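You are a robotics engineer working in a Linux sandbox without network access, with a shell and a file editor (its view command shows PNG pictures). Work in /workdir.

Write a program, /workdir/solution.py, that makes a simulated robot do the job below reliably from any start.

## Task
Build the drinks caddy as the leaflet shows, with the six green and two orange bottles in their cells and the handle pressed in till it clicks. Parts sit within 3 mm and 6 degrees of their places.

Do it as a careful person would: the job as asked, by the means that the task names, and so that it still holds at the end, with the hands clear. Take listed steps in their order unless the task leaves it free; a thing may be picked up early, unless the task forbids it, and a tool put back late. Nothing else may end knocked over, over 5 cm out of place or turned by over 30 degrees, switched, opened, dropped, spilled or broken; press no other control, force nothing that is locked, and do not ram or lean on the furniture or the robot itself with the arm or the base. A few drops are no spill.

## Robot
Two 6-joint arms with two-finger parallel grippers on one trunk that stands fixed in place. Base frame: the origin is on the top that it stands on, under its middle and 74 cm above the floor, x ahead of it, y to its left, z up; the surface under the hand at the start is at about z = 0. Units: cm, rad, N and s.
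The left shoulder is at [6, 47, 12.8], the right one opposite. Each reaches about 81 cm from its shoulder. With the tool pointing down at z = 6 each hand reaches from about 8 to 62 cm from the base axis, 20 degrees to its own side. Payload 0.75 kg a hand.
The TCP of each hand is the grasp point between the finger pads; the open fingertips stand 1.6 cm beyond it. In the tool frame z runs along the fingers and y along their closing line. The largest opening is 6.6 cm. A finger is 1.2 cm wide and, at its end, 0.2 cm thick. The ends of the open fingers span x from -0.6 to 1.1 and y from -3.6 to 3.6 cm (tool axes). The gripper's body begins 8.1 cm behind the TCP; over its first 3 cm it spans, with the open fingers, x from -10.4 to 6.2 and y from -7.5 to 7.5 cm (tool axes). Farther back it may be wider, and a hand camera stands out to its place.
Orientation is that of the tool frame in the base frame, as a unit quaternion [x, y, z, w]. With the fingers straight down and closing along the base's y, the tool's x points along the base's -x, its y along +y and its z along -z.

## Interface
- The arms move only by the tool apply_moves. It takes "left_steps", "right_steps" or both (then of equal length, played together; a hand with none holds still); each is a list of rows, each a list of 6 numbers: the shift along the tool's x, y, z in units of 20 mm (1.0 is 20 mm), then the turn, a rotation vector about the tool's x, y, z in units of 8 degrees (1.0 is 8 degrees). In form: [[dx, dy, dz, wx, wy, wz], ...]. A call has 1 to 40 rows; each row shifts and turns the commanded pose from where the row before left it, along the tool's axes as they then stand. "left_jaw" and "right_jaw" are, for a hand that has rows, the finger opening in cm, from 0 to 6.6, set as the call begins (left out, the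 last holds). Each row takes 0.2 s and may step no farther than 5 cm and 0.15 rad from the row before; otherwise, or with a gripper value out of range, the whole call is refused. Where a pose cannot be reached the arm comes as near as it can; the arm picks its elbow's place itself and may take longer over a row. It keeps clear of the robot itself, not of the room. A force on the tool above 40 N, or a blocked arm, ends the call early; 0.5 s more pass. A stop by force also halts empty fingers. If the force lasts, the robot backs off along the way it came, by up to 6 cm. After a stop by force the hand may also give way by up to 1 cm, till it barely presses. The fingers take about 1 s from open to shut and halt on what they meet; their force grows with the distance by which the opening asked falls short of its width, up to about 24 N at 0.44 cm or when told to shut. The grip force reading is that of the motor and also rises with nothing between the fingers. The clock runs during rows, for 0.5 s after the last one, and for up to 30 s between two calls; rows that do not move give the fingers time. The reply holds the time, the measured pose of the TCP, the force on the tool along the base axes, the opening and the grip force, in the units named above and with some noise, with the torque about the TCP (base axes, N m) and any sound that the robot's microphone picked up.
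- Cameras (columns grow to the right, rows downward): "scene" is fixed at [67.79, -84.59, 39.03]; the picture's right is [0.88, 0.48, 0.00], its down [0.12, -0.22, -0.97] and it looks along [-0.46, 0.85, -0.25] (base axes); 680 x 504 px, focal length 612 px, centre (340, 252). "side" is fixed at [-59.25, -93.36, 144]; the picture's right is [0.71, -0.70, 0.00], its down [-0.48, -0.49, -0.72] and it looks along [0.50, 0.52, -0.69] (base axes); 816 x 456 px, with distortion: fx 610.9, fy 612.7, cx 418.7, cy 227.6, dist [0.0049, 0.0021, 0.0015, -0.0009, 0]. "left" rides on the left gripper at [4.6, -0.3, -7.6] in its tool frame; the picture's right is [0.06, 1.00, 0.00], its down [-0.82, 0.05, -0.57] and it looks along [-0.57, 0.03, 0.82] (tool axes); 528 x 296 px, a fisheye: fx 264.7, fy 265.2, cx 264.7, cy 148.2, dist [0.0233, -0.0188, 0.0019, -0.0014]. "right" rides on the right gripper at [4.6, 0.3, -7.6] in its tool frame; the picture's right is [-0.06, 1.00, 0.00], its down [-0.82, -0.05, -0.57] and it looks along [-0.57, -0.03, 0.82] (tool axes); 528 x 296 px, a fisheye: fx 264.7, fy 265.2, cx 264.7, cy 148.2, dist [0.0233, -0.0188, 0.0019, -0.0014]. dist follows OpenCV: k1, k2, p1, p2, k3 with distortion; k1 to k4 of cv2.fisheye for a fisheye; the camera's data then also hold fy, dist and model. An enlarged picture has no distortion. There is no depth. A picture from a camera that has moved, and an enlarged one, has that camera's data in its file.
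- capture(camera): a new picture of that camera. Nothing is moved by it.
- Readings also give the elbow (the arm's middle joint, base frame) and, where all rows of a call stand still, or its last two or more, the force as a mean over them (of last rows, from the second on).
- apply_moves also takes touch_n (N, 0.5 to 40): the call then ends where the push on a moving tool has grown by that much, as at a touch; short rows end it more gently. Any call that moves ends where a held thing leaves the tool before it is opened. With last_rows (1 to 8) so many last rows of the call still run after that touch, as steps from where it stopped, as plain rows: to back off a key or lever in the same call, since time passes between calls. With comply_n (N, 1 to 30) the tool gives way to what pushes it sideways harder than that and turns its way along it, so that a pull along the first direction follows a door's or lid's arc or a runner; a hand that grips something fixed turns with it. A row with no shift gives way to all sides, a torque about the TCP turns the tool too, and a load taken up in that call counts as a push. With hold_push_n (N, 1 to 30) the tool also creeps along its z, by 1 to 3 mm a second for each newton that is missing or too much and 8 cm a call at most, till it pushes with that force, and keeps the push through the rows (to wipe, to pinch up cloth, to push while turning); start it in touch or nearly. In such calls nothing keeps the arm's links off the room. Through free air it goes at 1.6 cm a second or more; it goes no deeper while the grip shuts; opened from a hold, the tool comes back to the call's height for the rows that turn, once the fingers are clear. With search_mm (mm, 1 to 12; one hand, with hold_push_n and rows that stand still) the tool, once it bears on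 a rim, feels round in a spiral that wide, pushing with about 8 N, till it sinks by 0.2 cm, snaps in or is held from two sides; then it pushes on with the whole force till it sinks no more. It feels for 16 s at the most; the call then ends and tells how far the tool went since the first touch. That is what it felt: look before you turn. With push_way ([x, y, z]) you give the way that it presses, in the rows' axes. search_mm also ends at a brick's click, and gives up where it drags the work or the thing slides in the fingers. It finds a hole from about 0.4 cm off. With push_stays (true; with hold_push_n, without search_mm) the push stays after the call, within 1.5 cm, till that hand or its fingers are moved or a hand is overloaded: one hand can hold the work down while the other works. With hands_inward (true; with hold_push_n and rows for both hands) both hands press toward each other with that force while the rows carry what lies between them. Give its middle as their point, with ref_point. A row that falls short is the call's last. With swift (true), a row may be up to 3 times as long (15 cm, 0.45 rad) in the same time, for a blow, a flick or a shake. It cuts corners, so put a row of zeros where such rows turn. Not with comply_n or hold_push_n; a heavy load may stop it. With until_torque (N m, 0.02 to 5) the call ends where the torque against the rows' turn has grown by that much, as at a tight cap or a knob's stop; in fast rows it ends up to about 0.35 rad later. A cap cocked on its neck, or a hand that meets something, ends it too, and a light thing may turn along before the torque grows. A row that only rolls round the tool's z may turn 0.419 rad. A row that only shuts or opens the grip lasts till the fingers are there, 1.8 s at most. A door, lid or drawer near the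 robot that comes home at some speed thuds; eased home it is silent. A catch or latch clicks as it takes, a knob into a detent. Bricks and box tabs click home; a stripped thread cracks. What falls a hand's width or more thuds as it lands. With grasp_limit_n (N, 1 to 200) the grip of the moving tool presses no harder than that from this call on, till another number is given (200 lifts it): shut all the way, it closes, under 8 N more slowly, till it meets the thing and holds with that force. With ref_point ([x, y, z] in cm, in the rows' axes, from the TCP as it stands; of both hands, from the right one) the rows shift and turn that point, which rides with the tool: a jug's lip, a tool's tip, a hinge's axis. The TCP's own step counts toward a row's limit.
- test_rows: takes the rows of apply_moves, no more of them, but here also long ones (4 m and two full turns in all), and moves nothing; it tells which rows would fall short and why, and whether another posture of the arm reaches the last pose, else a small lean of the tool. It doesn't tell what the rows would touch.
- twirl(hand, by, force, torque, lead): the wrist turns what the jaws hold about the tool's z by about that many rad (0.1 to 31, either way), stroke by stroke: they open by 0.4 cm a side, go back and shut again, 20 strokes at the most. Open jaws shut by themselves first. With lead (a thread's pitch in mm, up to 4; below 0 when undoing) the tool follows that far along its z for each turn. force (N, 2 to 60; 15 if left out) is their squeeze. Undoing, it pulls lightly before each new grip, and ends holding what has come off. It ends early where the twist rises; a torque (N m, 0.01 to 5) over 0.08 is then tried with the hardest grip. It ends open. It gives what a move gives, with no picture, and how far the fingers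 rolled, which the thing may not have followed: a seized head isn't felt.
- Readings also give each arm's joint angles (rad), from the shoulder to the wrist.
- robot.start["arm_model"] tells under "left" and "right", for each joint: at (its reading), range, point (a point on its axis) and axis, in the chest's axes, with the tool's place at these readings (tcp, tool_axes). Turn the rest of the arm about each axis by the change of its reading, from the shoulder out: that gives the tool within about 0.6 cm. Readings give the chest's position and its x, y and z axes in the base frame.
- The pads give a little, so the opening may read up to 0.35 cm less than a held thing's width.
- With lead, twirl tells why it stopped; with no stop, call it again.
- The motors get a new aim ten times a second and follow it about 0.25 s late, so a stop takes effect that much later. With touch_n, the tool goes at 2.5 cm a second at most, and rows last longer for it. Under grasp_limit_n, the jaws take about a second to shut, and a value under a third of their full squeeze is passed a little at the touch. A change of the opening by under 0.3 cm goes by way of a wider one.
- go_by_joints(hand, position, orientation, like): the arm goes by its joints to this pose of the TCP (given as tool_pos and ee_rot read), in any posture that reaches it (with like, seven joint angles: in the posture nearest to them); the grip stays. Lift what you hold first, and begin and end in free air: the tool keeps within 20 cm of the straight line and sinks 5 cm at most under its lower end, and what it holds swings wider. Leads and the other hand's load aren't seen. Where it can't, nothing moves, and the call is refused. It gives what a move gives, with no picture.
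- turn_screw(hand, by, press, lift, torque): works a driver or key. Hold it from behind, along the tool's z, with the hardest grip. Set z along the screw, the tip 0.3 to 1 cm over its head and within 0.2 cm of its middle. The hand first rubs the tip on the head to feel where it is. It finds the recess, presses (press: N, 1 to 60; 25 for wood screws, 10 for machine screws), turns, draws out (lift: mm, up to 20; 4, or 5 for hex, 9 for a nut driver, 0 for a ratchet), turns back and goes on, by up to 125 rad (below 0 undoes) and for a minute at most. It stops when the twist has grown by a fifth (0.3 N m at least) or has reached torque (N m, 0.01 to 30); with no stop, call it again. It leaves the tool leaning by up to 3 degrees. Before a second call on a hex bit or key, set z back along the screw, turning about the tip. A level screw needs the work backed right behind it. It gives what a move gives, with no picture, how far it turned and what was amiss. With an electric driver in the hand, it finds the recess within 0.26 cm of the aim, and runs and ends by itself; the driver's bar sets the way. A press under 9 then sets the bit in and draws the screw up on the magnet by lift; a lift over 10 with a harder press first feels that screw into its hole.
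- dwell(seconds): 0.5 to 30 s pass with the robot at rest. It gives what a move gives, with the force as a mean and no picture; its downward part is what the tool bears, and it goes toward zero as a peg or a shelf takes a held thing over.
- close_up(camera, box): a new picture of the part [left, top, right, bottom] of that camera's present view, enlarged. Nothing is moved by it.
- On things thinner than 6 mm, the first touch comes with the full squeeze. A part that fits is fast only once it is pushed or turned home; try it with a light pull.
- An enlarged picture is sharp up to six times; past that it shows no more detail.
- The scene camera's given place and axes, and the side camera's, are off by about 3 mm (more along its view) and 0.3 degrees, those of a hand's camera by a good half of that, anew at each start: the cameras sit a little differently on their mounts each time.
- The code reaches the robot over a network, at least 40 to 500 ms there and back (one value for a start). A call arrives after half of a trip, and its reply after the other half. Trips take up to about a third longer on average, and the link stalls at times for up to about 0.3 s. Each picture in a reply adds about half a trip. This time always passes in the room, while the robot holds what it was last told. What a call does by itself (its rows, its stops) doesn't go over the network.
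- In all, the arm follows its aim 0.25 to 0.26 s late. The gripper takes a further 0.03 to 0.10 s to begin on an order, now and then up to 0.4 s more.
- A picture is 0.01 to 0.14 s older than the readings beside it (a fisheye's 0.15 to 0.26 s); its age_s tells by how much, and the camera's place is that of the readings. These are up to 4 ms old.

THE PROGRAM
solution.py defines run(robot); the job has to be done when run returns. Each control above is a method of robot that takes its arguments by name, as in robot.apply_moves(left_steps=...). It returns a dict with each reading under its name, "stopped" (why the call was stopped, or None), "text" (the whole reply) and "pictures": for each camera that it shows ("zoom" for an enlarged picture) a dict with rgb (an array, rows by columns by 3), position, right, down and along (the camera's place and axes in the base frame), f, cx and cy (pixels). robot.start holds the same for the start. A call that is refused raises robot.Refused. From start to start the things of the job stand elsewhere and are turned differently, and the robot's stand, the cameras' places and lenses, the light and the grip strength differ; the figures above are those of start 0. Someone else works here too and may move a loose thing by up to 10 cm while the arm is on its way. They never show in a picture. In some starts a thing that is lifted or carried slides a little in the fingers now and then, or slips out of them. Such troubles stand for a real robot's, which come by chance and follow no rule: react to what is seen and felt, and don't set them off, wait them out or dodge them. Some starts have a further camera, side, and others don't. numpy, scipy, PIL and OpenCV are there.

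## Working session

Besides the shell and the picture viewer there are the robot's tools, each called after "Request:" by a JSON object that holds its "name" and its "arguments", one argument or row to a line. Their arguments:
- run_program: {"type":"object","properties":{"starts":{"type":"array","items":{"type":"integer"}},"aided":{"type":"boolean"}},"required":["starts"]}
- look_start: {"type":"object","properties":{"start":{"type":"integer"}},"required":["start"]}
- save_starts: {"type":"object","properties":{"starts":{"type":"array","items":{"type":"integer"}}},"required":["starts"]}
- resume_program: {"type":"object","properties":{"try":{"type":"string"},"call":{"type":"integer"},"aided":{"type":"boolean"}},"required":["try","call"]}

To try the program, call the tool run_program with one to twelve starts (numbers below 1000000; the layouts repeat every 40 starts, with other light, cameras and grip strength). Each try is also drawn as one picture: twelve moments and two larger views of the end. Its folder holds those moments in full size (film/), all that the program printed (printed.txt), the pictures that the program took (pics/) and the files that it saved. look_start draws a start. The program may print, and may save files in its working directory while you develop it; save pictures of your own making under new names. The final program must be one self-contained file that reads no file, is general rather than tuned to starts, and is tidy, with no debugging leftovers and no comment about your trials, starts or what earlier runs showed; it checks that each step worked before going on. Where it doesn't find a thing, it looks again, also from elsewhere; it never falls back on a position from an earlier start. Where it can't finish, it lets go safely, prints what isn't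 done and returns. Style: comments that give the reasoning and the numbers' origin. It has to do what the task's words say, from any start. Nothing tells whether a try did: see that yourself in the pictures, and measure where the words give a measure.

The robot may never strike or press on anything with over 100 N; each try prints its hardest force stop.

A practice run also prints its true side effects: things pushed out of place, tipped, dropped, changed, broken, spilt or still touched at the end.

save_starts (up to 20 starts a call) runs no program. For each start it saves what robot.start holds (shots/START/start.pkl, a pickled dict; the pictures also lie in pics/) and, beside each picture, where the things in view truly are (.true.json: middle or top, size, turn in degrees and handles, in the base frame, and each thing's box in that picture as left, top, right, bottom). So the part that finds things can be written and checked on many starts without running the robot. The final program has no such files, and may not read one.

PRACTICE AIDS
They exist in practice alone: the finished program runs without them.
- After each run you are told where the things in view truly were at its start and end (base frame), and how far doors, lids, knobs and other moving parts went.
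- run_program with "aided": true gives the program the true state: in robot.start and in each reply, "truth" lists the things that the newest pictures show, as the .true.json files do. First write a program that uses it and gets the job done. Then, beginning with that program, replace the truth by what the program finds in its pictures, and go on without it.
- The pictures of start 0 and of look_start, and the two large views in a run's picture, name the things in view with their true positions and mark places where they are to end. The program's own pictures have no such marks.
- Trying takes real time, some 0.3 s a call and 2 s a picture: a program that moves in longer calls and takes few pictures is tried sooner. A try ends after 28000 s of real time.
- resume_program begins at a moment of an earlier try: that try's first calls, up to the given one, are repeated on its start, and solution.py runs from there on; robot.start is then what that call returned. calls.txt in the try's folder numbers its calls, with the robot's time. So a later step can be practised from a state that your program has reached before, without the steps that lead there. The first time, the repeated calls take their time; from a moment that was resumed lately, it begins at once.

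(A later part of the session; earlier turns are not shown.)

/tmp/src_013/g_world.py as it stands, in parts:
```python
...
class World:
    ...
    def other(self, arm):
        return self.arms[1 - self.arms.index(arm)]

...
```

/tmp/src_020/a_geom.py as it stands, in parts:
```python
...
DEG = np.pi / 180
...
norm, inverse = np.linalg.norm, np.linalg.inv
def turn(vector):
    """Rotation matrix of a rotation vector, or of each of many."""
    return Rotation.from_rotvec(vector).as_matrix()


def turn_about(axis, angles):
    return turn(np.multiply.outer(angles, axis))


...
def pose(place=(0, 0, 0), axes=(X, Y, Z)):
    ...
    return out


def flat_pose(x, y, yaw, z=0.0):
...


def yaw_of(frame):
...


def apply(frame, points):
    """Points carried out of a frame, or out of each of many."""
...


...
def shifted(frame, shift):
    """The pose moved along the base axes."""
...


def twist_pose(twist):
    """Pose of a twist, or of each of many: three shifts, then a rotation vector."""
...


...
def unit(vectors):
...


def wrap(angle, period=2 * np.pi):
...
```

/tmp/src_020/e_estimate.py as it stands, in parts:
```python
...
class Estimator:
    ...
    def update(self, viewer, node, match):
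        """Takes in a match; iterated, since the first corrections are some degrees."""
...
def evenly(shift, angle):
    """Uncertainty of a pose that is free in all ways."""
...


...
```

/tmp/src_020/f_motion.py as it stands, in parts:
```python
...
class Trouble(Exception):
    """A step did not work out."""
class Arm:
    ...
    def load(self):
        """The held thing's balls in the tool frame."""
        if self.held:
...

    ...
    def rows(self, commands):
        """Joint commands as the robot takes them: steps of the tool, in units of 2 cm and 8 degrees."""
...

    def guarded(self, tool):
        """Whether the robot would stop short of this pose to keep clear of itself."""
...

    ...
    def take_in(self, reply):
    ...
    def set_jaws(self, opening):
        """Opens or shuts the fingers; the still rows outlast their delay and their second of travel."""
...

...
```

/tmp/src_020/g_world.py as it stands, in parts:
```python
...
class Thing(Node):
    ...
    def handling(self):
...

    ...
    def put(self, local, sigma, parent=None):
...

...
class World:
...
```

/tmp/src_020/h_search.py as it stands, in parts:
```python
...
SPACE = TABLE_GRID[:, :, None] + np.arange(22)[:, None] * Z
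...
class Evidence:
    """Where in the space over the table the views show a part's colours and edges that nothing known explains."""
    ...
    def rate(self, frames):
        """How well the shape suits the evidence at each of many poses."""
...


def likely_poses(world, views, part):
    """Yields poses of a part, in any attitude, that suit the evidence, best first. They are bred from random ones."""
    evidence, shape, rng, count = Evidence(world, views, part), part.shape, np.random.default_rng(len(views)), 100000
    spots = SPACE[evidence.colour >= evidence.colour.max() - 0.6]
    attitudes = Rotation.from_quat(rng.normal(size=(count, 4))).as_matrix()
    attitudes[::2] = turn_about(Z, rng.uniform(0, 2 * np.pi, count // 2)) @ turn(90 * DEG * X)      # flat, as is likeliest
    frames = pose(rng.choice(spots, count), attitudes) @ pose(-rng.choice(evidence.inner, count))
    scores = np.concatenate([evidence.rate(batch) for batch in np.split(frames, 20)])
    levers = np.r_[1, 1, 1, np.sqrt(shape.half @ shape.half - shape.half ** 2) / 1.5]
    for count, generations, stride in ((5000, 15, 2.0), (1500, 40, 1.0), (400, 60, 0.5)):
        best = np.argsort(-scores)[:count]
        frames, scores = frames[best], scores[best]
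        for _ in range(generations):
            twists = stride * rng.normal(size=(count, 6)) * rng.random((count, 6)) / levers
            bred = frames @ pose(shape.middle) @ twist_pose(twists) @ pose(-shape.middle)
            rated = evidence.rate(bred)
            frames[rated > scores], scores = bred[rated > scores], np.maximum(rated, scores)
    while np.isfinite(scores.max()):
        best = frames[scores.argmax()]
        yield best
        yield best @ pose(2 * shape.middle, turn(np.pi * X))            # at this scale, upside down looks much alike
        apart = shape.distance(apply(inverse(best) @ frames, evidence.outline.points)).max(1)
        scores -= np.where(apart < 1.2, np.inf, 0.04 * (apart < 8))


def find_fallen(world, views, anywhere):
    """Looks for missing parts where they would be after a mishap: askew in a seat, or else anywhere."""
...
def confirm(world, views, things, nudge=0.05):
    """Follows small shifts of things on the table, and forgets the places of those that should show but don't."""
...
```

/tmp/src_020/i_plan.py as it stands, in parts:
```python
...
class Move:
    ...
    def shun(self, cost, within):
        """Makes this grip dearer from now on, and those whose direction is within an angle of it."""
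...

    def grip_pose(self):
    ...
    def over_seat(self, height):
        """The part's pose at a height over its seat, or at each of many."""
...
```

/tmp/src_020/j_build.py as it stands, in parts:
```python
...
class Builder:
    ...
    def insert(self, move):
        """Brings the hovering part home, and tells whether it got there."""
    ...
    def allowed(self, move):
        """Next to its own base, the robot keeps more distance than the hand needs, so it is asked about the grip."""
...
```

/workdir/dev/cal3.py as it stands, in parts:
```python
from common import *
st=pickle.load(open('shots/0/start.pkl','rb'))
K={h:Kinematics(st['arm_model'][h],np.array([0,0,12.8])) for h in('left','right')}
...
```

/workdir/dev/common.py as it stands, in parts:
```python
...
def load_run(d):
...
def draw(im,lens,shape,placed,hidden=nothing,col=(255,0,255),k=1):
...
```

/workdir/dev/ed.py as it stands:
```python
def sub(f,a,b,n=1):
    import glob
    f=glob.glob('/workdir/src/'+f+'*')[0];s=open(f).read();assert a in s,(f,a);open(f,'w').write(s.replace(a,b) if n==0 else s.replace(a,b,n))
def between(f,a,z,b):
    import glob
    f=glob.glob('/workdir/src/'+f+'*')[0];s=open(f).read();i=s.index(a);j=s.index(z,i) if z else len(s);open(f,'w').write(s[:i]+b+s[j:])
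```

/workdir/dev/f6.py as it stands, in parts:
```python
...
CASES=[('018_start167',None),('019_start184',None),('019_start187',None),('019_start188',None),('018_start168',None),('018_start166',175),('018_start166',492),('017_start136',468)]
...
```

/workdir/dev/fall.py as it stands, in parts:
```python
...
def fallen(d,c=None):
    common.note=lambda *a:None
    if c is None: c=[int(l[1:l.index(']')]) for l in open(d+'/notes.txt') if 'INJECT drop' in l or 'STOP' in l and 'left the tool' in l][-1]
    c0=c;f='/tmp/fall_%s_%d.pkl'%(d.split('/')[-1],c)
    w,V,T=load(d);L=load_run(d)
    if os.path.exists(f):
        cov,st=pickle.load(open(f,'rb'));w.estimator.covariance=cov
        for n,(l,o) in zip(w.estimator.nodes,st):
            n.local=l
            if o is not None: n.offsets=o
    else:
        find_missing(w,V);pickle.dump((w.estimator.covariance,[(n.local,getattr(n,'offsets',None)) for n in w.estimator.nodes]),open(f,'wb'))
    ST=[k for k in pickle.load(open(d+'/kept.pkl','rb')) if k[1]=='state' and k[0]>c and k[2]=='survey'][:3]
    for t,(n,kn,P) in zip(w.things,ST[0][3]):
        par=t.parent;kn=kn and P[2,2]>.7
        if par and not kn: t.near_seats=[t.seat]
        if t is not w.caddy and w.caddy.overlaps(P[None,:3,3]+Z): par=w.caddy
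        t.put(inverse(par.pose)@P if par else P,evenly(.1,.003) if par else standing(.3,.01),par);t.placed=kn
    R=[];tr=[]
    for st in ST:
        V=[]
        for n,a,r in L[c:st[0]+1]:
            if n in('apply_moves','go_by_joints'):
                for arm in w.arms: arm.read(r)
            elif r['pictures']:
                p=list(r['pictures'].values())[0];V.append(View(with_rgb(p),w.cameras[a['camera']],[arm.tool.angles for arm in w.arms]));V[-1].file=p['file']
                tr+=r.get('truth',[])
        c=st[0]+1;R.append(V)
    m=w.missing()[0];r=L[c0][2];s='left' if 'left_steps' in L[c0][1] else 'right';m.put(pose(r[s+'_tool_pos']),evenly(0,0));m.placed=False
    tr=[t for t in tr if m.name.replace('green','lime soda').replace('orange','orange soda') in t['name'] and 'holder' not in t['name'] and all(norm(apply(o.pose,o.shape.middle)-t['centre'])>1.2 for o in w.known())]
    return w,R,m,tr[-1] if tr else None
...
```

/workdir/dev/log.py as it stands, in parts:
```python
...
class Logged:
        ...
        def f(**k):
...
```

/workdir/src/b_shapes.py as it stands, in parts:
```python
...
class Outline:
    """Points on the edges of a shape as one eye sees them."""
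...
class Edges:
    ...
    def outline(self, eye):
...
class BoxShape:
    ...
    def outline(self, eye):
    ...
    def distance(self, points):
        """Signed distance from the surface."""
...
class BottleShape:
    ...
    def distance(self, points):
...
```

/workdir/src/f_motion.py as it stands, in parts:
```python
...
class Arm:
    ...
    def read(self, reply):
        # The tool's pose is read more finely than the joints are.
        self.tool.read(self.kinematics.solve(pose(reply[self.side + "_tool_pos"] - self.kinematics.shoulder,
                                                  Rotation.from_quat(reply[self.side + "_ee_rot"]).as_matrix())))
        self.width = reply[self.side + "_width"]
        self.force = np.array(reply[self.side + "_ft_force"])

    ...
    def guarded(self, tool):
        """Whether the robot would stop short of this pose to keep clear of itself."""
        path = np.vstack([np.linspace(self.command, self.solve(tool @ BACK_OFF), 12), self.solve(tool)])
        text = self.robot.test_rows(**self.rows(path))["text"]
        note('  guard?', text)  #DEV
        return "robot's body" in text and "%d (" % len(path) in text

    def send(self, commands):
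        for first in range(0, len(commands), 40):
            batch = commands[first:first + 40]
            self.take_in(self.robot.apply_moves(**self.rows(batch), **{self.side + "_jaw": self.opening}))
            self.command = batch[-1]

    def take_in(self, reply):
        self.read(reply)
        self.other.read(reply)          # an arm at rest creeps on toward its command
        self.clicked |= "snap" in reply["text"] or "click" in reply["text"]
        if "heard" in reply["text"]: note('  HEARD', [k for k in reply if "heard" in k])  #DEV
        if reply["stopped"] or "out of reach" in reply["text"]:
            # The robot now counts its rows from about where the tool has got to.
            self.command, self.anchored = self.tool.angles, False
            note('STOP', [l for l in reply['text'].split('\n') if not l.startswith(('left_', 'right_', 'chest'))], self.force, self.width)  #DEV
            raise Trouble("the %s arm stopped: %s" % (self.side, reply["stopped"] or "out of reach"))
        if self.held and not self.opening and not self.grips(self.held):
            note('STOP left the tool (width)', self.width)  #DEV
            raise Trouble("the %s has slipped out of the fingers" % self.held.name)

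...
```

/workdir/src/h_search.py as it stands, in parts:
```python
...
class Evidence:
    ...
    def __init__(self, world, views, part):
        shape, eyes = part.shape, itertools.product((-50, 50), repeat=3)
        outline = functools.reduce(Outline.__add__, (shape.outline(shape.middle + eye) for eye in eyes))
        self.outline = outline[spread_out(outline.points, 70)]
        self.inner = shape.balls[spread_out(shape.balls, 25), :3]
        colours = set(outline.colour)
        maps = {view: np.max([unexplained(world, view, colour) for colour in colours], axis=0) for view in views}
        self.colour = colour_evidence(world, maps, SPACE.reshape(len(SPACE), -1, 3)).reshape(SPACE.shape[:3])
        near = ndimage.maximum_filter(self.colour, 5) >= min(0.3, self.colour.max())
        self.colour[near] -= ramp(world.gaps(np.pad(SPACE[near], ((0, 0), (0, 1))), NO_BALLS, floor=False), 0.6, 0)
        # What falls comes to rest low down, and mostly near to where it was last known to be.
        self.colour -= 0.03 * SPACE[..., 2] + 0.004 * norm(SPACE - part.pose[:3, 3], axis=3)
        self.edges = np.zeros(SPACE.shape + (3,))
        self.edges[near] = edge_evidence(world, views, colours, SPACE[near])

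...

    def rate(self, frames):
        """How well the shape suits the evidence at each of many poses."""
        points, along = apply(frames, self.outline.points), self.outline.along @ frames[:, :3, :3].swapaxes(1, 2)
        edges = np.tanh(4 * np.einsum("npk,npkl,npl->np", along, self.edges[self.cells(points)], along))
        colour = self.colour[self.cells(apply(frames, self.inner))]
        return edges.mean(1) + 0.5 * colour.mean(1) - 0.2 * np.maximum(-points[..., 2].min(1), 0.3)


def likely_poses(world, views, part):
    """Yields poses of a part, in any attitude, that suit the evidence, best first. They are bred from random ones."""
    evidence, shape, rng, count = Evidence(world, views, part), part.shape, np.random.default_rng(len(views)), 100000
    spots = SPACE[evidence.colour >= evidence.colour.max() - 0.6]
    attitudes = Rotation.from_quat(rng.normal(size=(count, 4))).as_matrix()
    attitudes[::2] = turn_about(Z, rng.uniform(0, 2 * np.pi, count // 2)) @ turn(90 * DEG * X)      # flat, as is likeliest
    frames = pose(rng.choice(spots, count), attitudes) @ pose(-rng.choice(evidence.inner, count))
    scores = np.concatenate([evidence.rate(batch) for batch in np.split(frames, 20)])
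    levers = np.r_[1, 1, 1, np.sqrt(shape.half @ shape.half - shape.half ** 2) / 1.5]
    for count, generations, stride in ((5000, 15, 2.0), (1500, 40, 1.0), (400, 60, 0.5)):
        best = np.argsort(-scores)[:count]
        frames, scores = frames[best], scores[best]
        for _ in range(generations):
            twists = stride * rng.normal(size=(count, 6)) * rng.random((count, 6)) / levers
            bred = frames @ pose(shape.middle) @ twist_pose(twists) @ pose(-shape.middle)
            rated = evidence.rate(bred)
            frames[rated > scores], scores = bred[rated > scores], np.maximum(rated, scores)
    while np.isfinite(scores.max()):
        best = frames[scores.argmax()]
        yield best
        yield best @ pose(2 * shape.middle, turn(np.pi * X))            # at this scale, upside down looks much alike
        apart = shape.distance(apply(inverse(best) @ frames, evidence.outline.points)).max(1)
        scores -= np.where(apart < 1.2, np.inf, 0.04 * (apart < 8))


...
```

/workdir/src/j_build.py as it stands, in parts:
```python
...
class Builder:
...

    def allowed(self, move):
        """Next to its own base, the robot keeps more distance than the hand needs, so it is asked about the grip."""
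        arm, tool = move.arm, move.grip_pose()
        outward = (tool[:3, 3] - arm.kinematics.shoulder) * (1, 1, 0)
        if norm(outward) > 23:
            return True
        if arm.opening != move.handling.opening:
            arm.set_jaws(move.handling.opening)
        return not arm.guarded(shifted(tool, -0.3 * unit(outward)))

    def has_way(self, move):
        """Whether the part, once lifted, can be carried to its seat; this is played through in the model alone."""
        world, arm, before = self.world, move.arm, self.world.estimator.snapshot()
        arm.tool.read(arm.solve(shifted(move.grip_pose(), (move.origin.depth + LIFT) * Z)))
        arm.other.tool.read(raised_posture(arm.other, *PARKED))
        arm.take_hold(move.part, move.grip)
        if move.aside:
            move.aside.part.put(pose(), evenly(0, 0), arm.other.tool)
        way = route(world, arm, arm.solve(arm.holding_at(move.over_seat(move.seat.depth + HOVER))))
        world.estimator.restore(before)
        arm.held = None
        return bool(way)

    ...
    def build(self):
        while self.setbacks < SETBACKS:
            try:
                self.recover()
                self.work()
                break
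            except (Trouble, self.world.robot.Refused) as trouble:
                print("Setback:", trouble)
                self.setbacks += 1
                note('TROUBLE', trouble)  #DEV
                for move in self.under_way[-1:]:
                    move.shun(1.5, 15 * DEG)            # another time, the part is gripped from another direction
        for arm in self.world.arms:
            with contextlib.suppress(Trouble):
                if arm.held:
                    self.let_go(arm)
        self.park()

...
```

View /workdir/view/m.png

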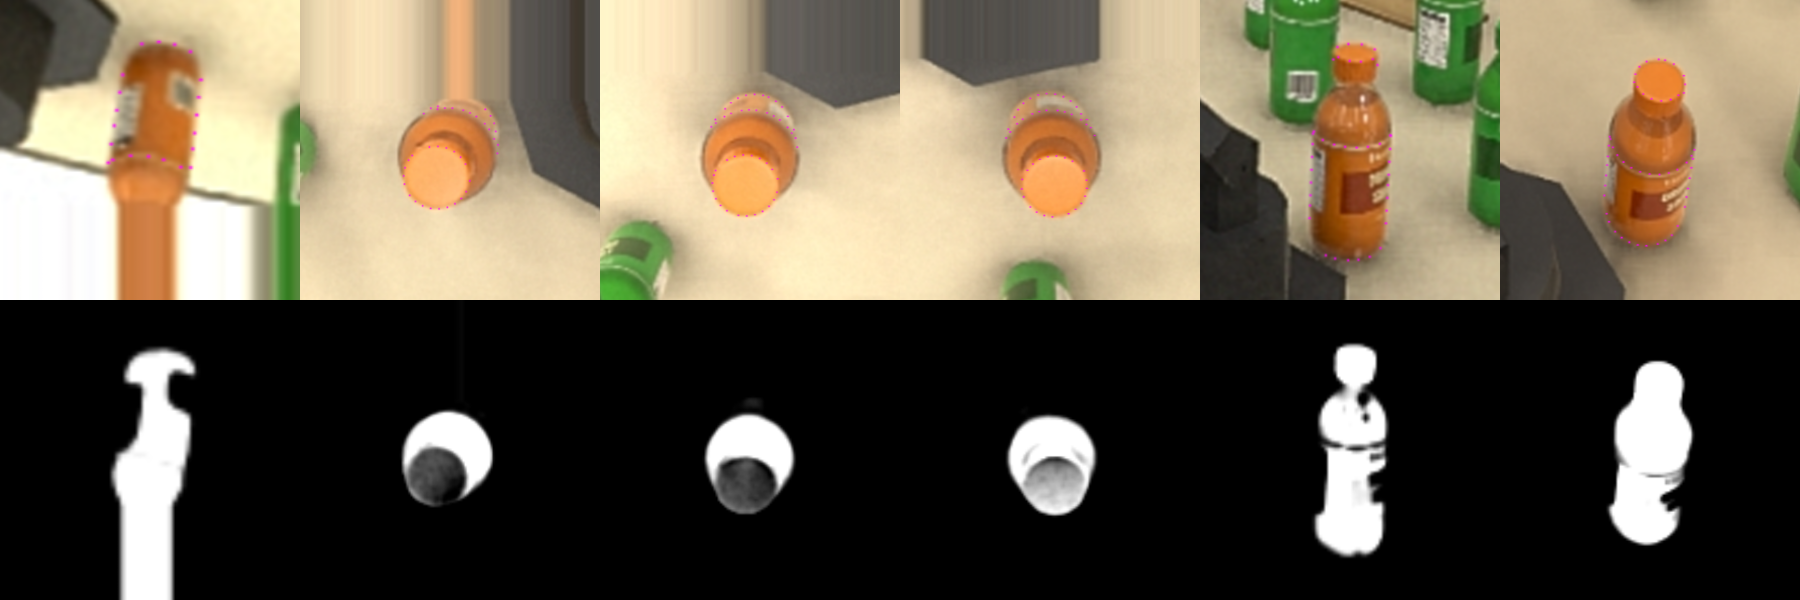

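```bash
cd /workdir && cat > /tmp/e.py <<'EOF'
import sys;sys.path.insert(0,'dev')
from ed import *
sub('f','''            self.take_in(self.robot.apply_moves(**self.rows(batch), **{self.side + "_jaw": self.opening}))
            self.command = batch[-1]
''','''            try:
                reply = self.robot.apply_moves(**self.rows(batch), **{self.side + "_jaw": self.opening})
            except self.robot.Refused as refusal:
                self.command, self.anchored = self.tool.angles, False
                raise Trouble(refusal) from refusal
            self.command = batch[-1]
            self.take_in(reply)
''')
between('j','    def allowed','    def has_way','''    def allowed(self, move):
        """Near its own base, the robot keeps more distance than the hand needs, so it is asked about both ends."""
        arm = move.arm
        for tool in (move.grip_pose(), move.over_seat(0) @ move.grip):
            outward = (apply(tool, [0 * Z, -arm.kinematics.hand * Z]) - arm.kinematics.shoulder) * (1, 1, 0)
            if norm(outward, axis=1).min() < 23:
                if arm.opening != move.handling.opening:
                    arm.set_jaws(move.handling.opening)
                if arm.guarded(shifted(tool, -0.3 * unit(outward[0]))):
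                    return False
        return True

''')
sub('j','move.shun(1.5, 15 * DEG)            #','move.shun(1.5 * self.setbacks, 15 * DEG)    #')
sub('f','''        """Whether the robot would stop short of this pose to keep clear of itself."""''','''        """Whether the robot would stop short of this pose, or of the one before it, to keep clear of itself."""''')
sub('f','''"%d (" % len(path) in text''','''any("%d (" % row in text for row in (len(path) - 1, len(path)))''')
EOF
python3 /tmp/e.py; cat runs/0*/notes.txt | grep -h "guard?" | cut -d' ' -f5- | cut -c1-260 | sort | uniq -c | sort -rn | head -5
cat > dev/evc.py <<'EOF'
"""caches Evidence of recorded drops with the true pose"""
from f6 import *
import types
C=CASES+[('020_start187',None),('020_start167',None),('020_start175',None),('021_start231',None),('021_start220',None)]
out=[]
for d,c in C:
    w,R,m,t=fallen('runs/'+d,c);V=sum(R[:1 if '166' in d else 2],[]);confirm(w,V,[x for x in (w.caddy,w.rack) if x.known])
    ev=Evidence(w,V,m);hint=m.pose
    if '220' in d: T=[P for k in pickle.load(open('runs/'+d+'/kept.pkl','rb')) if k[1]=='state' and k[0]==740 for n,kn,P in k[3] if n=='handle'][-1]
    else: find_fallen(w,V,True);T=m.pose
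    out.append((d,w.things.index(m),hint,T,dict(colour=np.float32(ev.colour),edges=np.float32(ev.edges),inner=ev.inner,outline=vars(ev.outline))));print(d,m.name,m.placed,ev.rate(T[None]),flush=True)
pickle.dump(out,open('/tmp/evc.pkl','wb'))
EOF
OMP_NUM_THREADS=1 python3 dev/evc.py
```

```text
     83 every row is in reach
018_start167 short divider True [0.79]
019_start184 short divider True [0.84]
019_start187 long divider True [0.67]
019_start188 long divider True [0.54]
018_start168 handle True [0.71]
018_start166 green bottle True [0.67]
018_start166 orange bottle True [0.59]
017_start136 green bottle True [0.66]
020_start187 long divider True [0.62]
020_start167 short divider True [0.6]
020_start175 long divider True [0.83]
021_start231 short divider True [0.77]
021_start220 handle False [0.75]
```

```bash
cd /workdir && cat > dev/evs.py <<'EOF'
"""how often likely_poses reaches the true pose, on cached evidence"""
from det import *
w=World(type('R',(),{'start':pickle.load(open('shots/0/start.pkl','rb'))}));E=Evidence;t0=time.time()
for d,i,hint,T,e in pickle.load(open('/tmp/evc.pkl','rb'))[int(sys.argv[1])::2]:
    ev=E.__new__(E);vars(ev).update(e);ev.outline=Outline(*e['outline'].values());common.Evidence=lambda *a:ev;p=w.things[i];p.put(hint,evenly(0,0));o=[]
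    for seed in range(4):
        F=list(itertools.islice(likely_poses(w,[0]*seed,p),20));ok=[p.shape.distance(apply(inverse(T)@f,ev.outline.points)).max()<1.0 and f[:3,2]@T[:3,2]>.9 for f in F]
        o.append(ok.index(True) if any(ok) else '-')
    print(d,p.name,'%.0f'%norm((apply(T,p.shape.middle)-hint[:3,3])[:2]),o)
print(time.time()-t0)
EOF
export OMP_NUM_THREADS=1; (python3 dev/evs.py 0 > /tmp/a.txt & python3 dev/evs.py 1 > /tmp/b.txt; wait); cat /tmp/a.txt /tmp/b.txt
cat > /tmp/e.py <<'EOF'
import sys;sys.path.insert(0,'dev')
from ed import *
between('h','def likely_poses','    scores = np.concatenate','''def likely_poses(world, views, part):
    """Yields poses of a part, in any attitude, that suit the evidence, best first. They are bred from random ones."""
    evidence, shape, rng = Evidence(world, views, part), part.shape, np.random.default_rng(len(views))
    frames = evidence.draw(rng, 100000)
''')
sub('h','''    def rate(self, frames):''','''    def draw(self, rng, count):
        """Random poses, each with an edge of the shape along one that shows; half lie about flat, as is likeliest."""
        shown = self.edges.any((3, 4))
        strengths, directions = (values[..., -1] for values in np.linalg.eigh(self.edges[shown]))
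        odds = np.tanh(4 * strengths) ** 2 * np.exp(4 * self.colour[shown])
        spots = rng.choice(len(odds), count, p=odds / odds.sum())
        own = self.outline[rng.integers(len(self.outline), size=count)]
        attitudes = Rotation.from_quat(rng.normal(size=(count, 4))).as_matrix()
        attitudes[::2] = turn(90 * DEG * X)
        # Half a turn about the line between two directions takes one to the other.
        between = np.einsum("nkl,nl->nk", attitudes, own.along) + directions[spots] * rng.choice((-1, 1), (count, 1))
        return pose(SPACE[shown][spots], turn(np.pi * unit(between)) @ attitudes) @ pose(-own.points)

    def rate(self, frames):''')
EOF
python3 /tmp/e.py; (python3 dev/evs.py 0 > /tmp/a.txt & python3 dev/evs.py 1 > /tmp/b.txt; wait); cat /tmp/a.txt /tmp/b.txt
```

```text
018_start167 short divider 7 [8, 6, 2, 2]
019_start187 long divider 3 [0, 0, 0, 0]
018_start168 handle 36 [0, 0, '-', '-']
018_start166 orange bottle 10 [6, 6, 4, 8]
020_start187 long divider 0 [5, 13, '-', 3]
020_start175 long divider 9 [0, 0, 0, 0]
021_start220 handle 2 ['-', '-', '-', '-']
79.59981298446655
019_start184 short divider 3 [0, 0, 0, 0]
019_start188 long divider 4 [2, 0, 0, 0]
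018_start166 green bottle 8 [2, 2, 2, 0]
017_start136 green bottle 12 [0, 0, 0, 0]
020_start167 short divider 3 [0, 0, 4, 0]
021_start231 short divider 14 [0, 0, 0, 0]
62.62063813209534
018_start167 short divider 7 ['-', 12, 6, '-']
019_start187 long divider 3 [0, 0, 0, 2]
018_start168 handle 36 [2, 0, 0, 0]
018_start166 orange bottle 10 [0, 8, 8, 8]
020_start187 long divider 0 ['-', '-', 16, '-']
020_start175 long divider 9 [0, 0, 0, 0]
021_start220 handle 2 ['-', 1, 3, 1]
84.97003817558289
019_start184 short divider 3 [0, 0, 0, 0]
019_start188 long divider 4 [0, 0, 0, 0]
018_start166 green bottle 8 [2, 2, 2, 2]
017_start136 green bottle 12 [0, 0, 0, 0]
020_start167 short divider 3 [2, 2, 6, 2]
021_start231 short divider 14 [0, 0, 0, 0]
64.53281331062317
```

```bash
cd /workdir && sed -i 's/odds = np.tanh(4 \* strengths) \*\* 2 \* np.exp(4 \* self.colour\[shown\])/odds = np.tanh(4 * np.abs(strengths)) ** PA * np.exp(PB * self.colour[shown])/; s/((5000, 15, 2.0), (1500, 40, 1.0), (400, 60, 0.5))/PC/' src/h_search.py && sed -i 's/^w=World/common.PA,common.PB,common.PC=eval(os.environ["P"]);w=World/; s/    print(d,p.name.*/    print(d[-3:],p.name[0],",".join(map(str,o)),end=" | ")/' dev/evs.py; export OMP_NUM_THREADS=1; for P in '1,2,((5000,15,2.),(1500,40,1.),(400,60,.5))' '2,1.5,((5000,15,2.),(1500,40,1.),(400,60,.5))' '1,2,((12000,15,1.5),(3000,30,1.),(600,60,.5))' '1,4,((12000,15,1.5),(3000,30,1.),(600,60,.5))'; do export P; echo $P; (python3 dev/evs.py 0 > /tmp/a.txt & python3 dev/evs.py 1 > /tmp/b.txt; wait); cat /tmp/a.txt /tmp/b.txt; done
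```

```text
1,2,((5000,15,2.),(1500,40,1.),(400,60,.5))
167 s -,2,6,4 | 187 l 0,0,0,0 | 168 h 0,0,0,0 | 166 o 4,6,10,6 | 187 l -,12,-,- | 175 l 0,0,0,0 | 220 h -,-,-,- | 80.13152813911438
184 s 0,0,0,0 | 188 l 0,0,0,0 | 166 g 2,2,2,0 | 136 g 0,0,0,2 | 167 s 2,2,8,2 | 231 s 0,0,2,0 | 62.7196159362793
2,1.5,((5000,15,2.),(1500,40,1.),(400,60,.5))
167 s 2,14,-,- | 187 l 10,0,0,0 | 168 h 2,0,2,2 | 166 o 4,0,6,0 | 187 l 1,-,15,- | 175 l 0,0,0,0 | 220 h -,1,-,1 | 79.06522870063782
184 s 0,0,0,0 | 188 l 0,0,0,0 | 166 g 2,2,0,2 | 136 g 0,0,2,0 | 167 s 2,6,10,4 | 231 s 0,0,0,0 | 59.92005515098572
1,2,((12000,15,1.5),(3000,30,1.),(600,60,.5))
167 s 12,14,2,4 | 187 l 0,0,0,0 | 168 h 2,2,0,- | 166 o 4,6,6,8 | 187 l 13,15,-,7 | 175 l 0,0,0,0 | 220 h -,-,-,1 | 125.4033145904541
184 s 0,0,0,0 | 188 l 0,0,0,0 | 166 g 2,4,2,0 | 136 g 0,0,2,0 | 167 s 4,4,2,2 | 231 s 0,0,0,0 | 98.4243471622467
1,4,((12000,15,1.5),(3000,30,1.),(600,60,.5))
167 s -,14,6,12 | 187 l 0,0,0,0 | 168 h 0,-,0,- | 166 o 10,0,6,6 | 187 l -,-,-,- | 175 l 0,0,0,0 | 220 h 3,1,-,3 | 123.07260727882385
184 s 0,0,0,0 | 188 l 0,0,0,0 | 166 g 0,2,4,0 | 136 g 0,0,2,0 | 167 s 4,2,4,4 | 231 s 0,0,0,0 | 94.54829668998718
```

```bash
cd /workdir && cat > /tmp/e.py <<'EOF'
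import sys;sys.path.insert(0,'dev')
from ed import *
between('h','def likely_poses','    while np.isfinite(scores.max()):','''def breed(evidence, shape, frames, rng):
    """The best of many poses, improved by ever smaller random changes."""
    scores = np.concatenate([evidence.rate(batch) for batch in np.split(frames, 10)])
    levers = np.r_[1, 1, 1, np.sqrt(shape.half @ shape.half - shape.half ** 2) / 1.5]
    for count, generations, stride in PC:
        best = np.argsort(-scores)[:count]
        frames, scores = frames[best], scores[best]
        for _ in range(generations):
            twists = stride * rng.normal(size=(count, 6)) * rng.random((count, 6)) / levers
            bred = frames @ pose(shape.middle) @ twist_pose(twists) @ pose(-shape.middle)
            rated = evidence.rate(bred)
            frames[rated > scores], scores = bred[rated > scores], np.maximum(rated, scores)
    return frames


def likely_poses(world, views, part):
    """Yields poses of a part, in any attitude, that suit the evidence, best first."""
    evidence, shape, rng, count = Evidence(world, views, part), part.shape, np.random.default_rng(len(views)), 50000
    # Mostly a part drops straight down and tips over its long side, but it may end up anywhere.
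    below = flat_pose(*part.pose[:2, 3], yaw_of(part.pose), 2.0)
    tipped = (below @ twist_pose(rng.normal(size=(count, 6)) * (3, 3, 1.5, 0, 0.1, 0.3))
              @ pose(axes=turn_about(X, rng.uniform(-1.8, 1.8, count))))
    frames = np.vstack([breed(evidence, shape, draws, rng) for draws in (tipped, evidence.draw(rng, count))])
    scores = evidence.rate(frames)
''')
EOF
python3 /tmp/e.py; python3 - <<'EOF'
import sys;sys.path.insert(0,'dev')
from det import *
# true hints: the part's last pose by the filter
D=pickle.load(open('/tmp/evc.pkl','rb'));from f6 import CASES
C=CASES+[('020_start187',None),('020_start167',None),('020_start175',None),('021_start231',None),('021_start220',None)]
out=[]
for (d,c),(d_,i,hint,T,e) in zip(C,D):
    d='runs/'+d
    if c is None: c=[int(l[1:l.index(']')]) for l in open(d+'/notes.txt') if 'INJECT drop' in l or 'STOP' in l and 'left the tool' in l][-1]
    L=load_run(d);s='left' if 'left_steps' in L[c][1] else 'right';tp=lambda r:pose(r[s+'_tool_pos'],Rotation.from_quat(r[s+'_ee_rot']).as_matrix())
    g=max(int(l[1:l.index(']')]) for l in open(d+'/notes.txt') if '] grip' in l and int(l[1:l.index(']')])<=c)
    st=[k for k in pickle.load(open(d+'/kept.pkl','rb')) if k[1]=='state' and k[0]<=g][-1];nm=st[2][7:]
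    P=min([P for n,kn,P in st[3] if n==nm],key=lambda P:norm((P-tp(L[g][2]))[:2,3]));H=tp(L[c][2])@inverse(tp(L[g][2]))@P
    print(d,nm,H[2,3].round(),(inverse(flat_pose(*H[:2,3],yaw_of(H)))@T)[:3,3],round(wrap(yaw_of(T)-yaw_of(H),np.pi)/DEG));out.append((d_,i,H,T,e))
pickle.dump(out,open('/tmp/evc.pkl','wb'))
EOF
export OMP_NUM_THREADS=1; for P in '2,4,((3000,15,2.),(1000,40,1.),(300,60,.5))' '1,3,((3000,15,2.),(1000,40,1.),(300,60,.5))' ; do export P; echo $P; (python3 dev/evs.py 0 > /tmp/a.txt & python3 dev/evs.py 1 > /tmp/b.txt; wait); cat /tmp/a.txt /tmp/b.txt; done
```

```text
runs/018_start167 short divider 20.0 [-5.18  4.96  3.45] -51
runs/019_start184 short divider 19.0 [ 1.18 -0.26  0.07] -1
runs/019_start187 long divider 18.0 [-0.2  -0.71  1.16] -2
runs/019_start188 long divider 16.0 [-3.47 -1.51  0.32] 7
runs/018_start168 handle 10.0 [-22.35   9.88   2.2 ] 80
runs/018_start166 green bottle 23.0 [0.05 0.91 2.76] 46
runs/018_start166 orange bottle 12.0 [0.28 2.23 2.72] -5
runs/017_start136 green bottle 4.0 [1.63 3.29 2.46] -38
runs/020_start187 long divider 18.0 [ 0.   -0.04  0.77] 1
runs/020_start167 short divider 20.0 [-0.51  0.67  2.31] 12
runs/020_start175 long divider 20.0 [0.22 5.42 1.66] 2
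runs/021_start231 short divider 19.0 [-16.84  -4.85   0.31] 41
runs/021_start220 handle 15.0 [-1.7   5.39  0.9 ] 0
2,4,((3000,15,2.),(1000,40,1.),(300,60,.5))
167 s 6,18,6,2 | 187 l 0,0,0,0 | 168 h 0,0,0,0 | 166 o 8,10,6,8 | 187 l 3,-,3,3 | 175 l 0,0,0,0 | 220 h 0,0,0,0 | 83.01108765602112
184 s 0,0,0,0 | 188 l 0,0,0,0 | 166 g 2,2,2,2 | 136 g 2,2,2,0 | 167 s 8,4,4,6 | 231 s 0,0,0,0 | 65.85152101516724
1,3,((3000,15,2.),(1000,40,1.),(300,60,.5))
167 s 4,12,-,6 | 187 l 0,0,0,0 | 168 h 2,0,0,0 | 166 o 0,10,6,6 | 187 l -,-,7,- | 175 l 0,0,0,0 | 220 h 0,0,0,0 | 84.05739569664001
184 s 0,0,0,0 | 188 l 2,0,0,0 | 166 g 0,2,2,2 | 136 g 2,2,0,0 | 167 s -,4,10,6 | 231 s 0,0,0,0 | 66.27916431427002
```

```bash
cd /workdir && cat > /tmp/e.py <<'EOF'
import sys;sys.path.insert(0,'dev')
from ed import *
sub('h','in PC:','in ((3000, 15, 2.0), (1000, 40, 1.0), (300, 60, 0.5)):')
sub('h','''        shown = self.edges.any((3, 4))
        strengths, directions = (values[..., -1] for values in np.linalg.eigh(self.edges[shown]))
        odds = np.tanh(4 * np.abs(strengths)) ** PA * np.exp(PB * self.colour[shown])
''','''        strengths, directions = (values[..., -1] for values in np.linalg.eigh(self.edges[self.near]))
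        odds = np.tanh(4 * strengths) ** 2 * np.exp(4 * self.colour[self.near]) + 1e-9
''')
sub('h','SPACE[shown][spots]','SPACE[self.near][spots]')
sub('h','        near = ndimage.maximum_filter','        self.near = near = ndimage.maximum_filter')
EOF
python3 /tmp/e.py; OMP_NUM_THREADS=1 python3 dev/f6.py 0 7; python3 dev/plansim.py 4;  python3 dev/build.py dev
```

```text
018_start167 short divider ([28.6, 45.1, 2.7], -127.0, 101) 26 -> True False [28.68 45.26  2.75] 53 102 16s
     13 17 68 56 24 24 71 58 40 19 59 38 34 18 36 29 35 28 40 44 21 24
017_start136 green bottle None 12 -> True False [21.4  24.32  2.5 ] -26 90 8s
     44 32 42 26 42 26 26 14 39 32 26 14 42 29 27 14 39 29 26 10
4 ok lL0:0 sL10:1 sL-10:1 sL-10:0 gR50:5 gR40:4 gR30:2 gL40:4 gL30:2 gL20:0 oR30:3 oR30:2 hL-50:9 | 778s cpu 31s surv 5.0 gap 1.0 look -0.17
2305 lines
```

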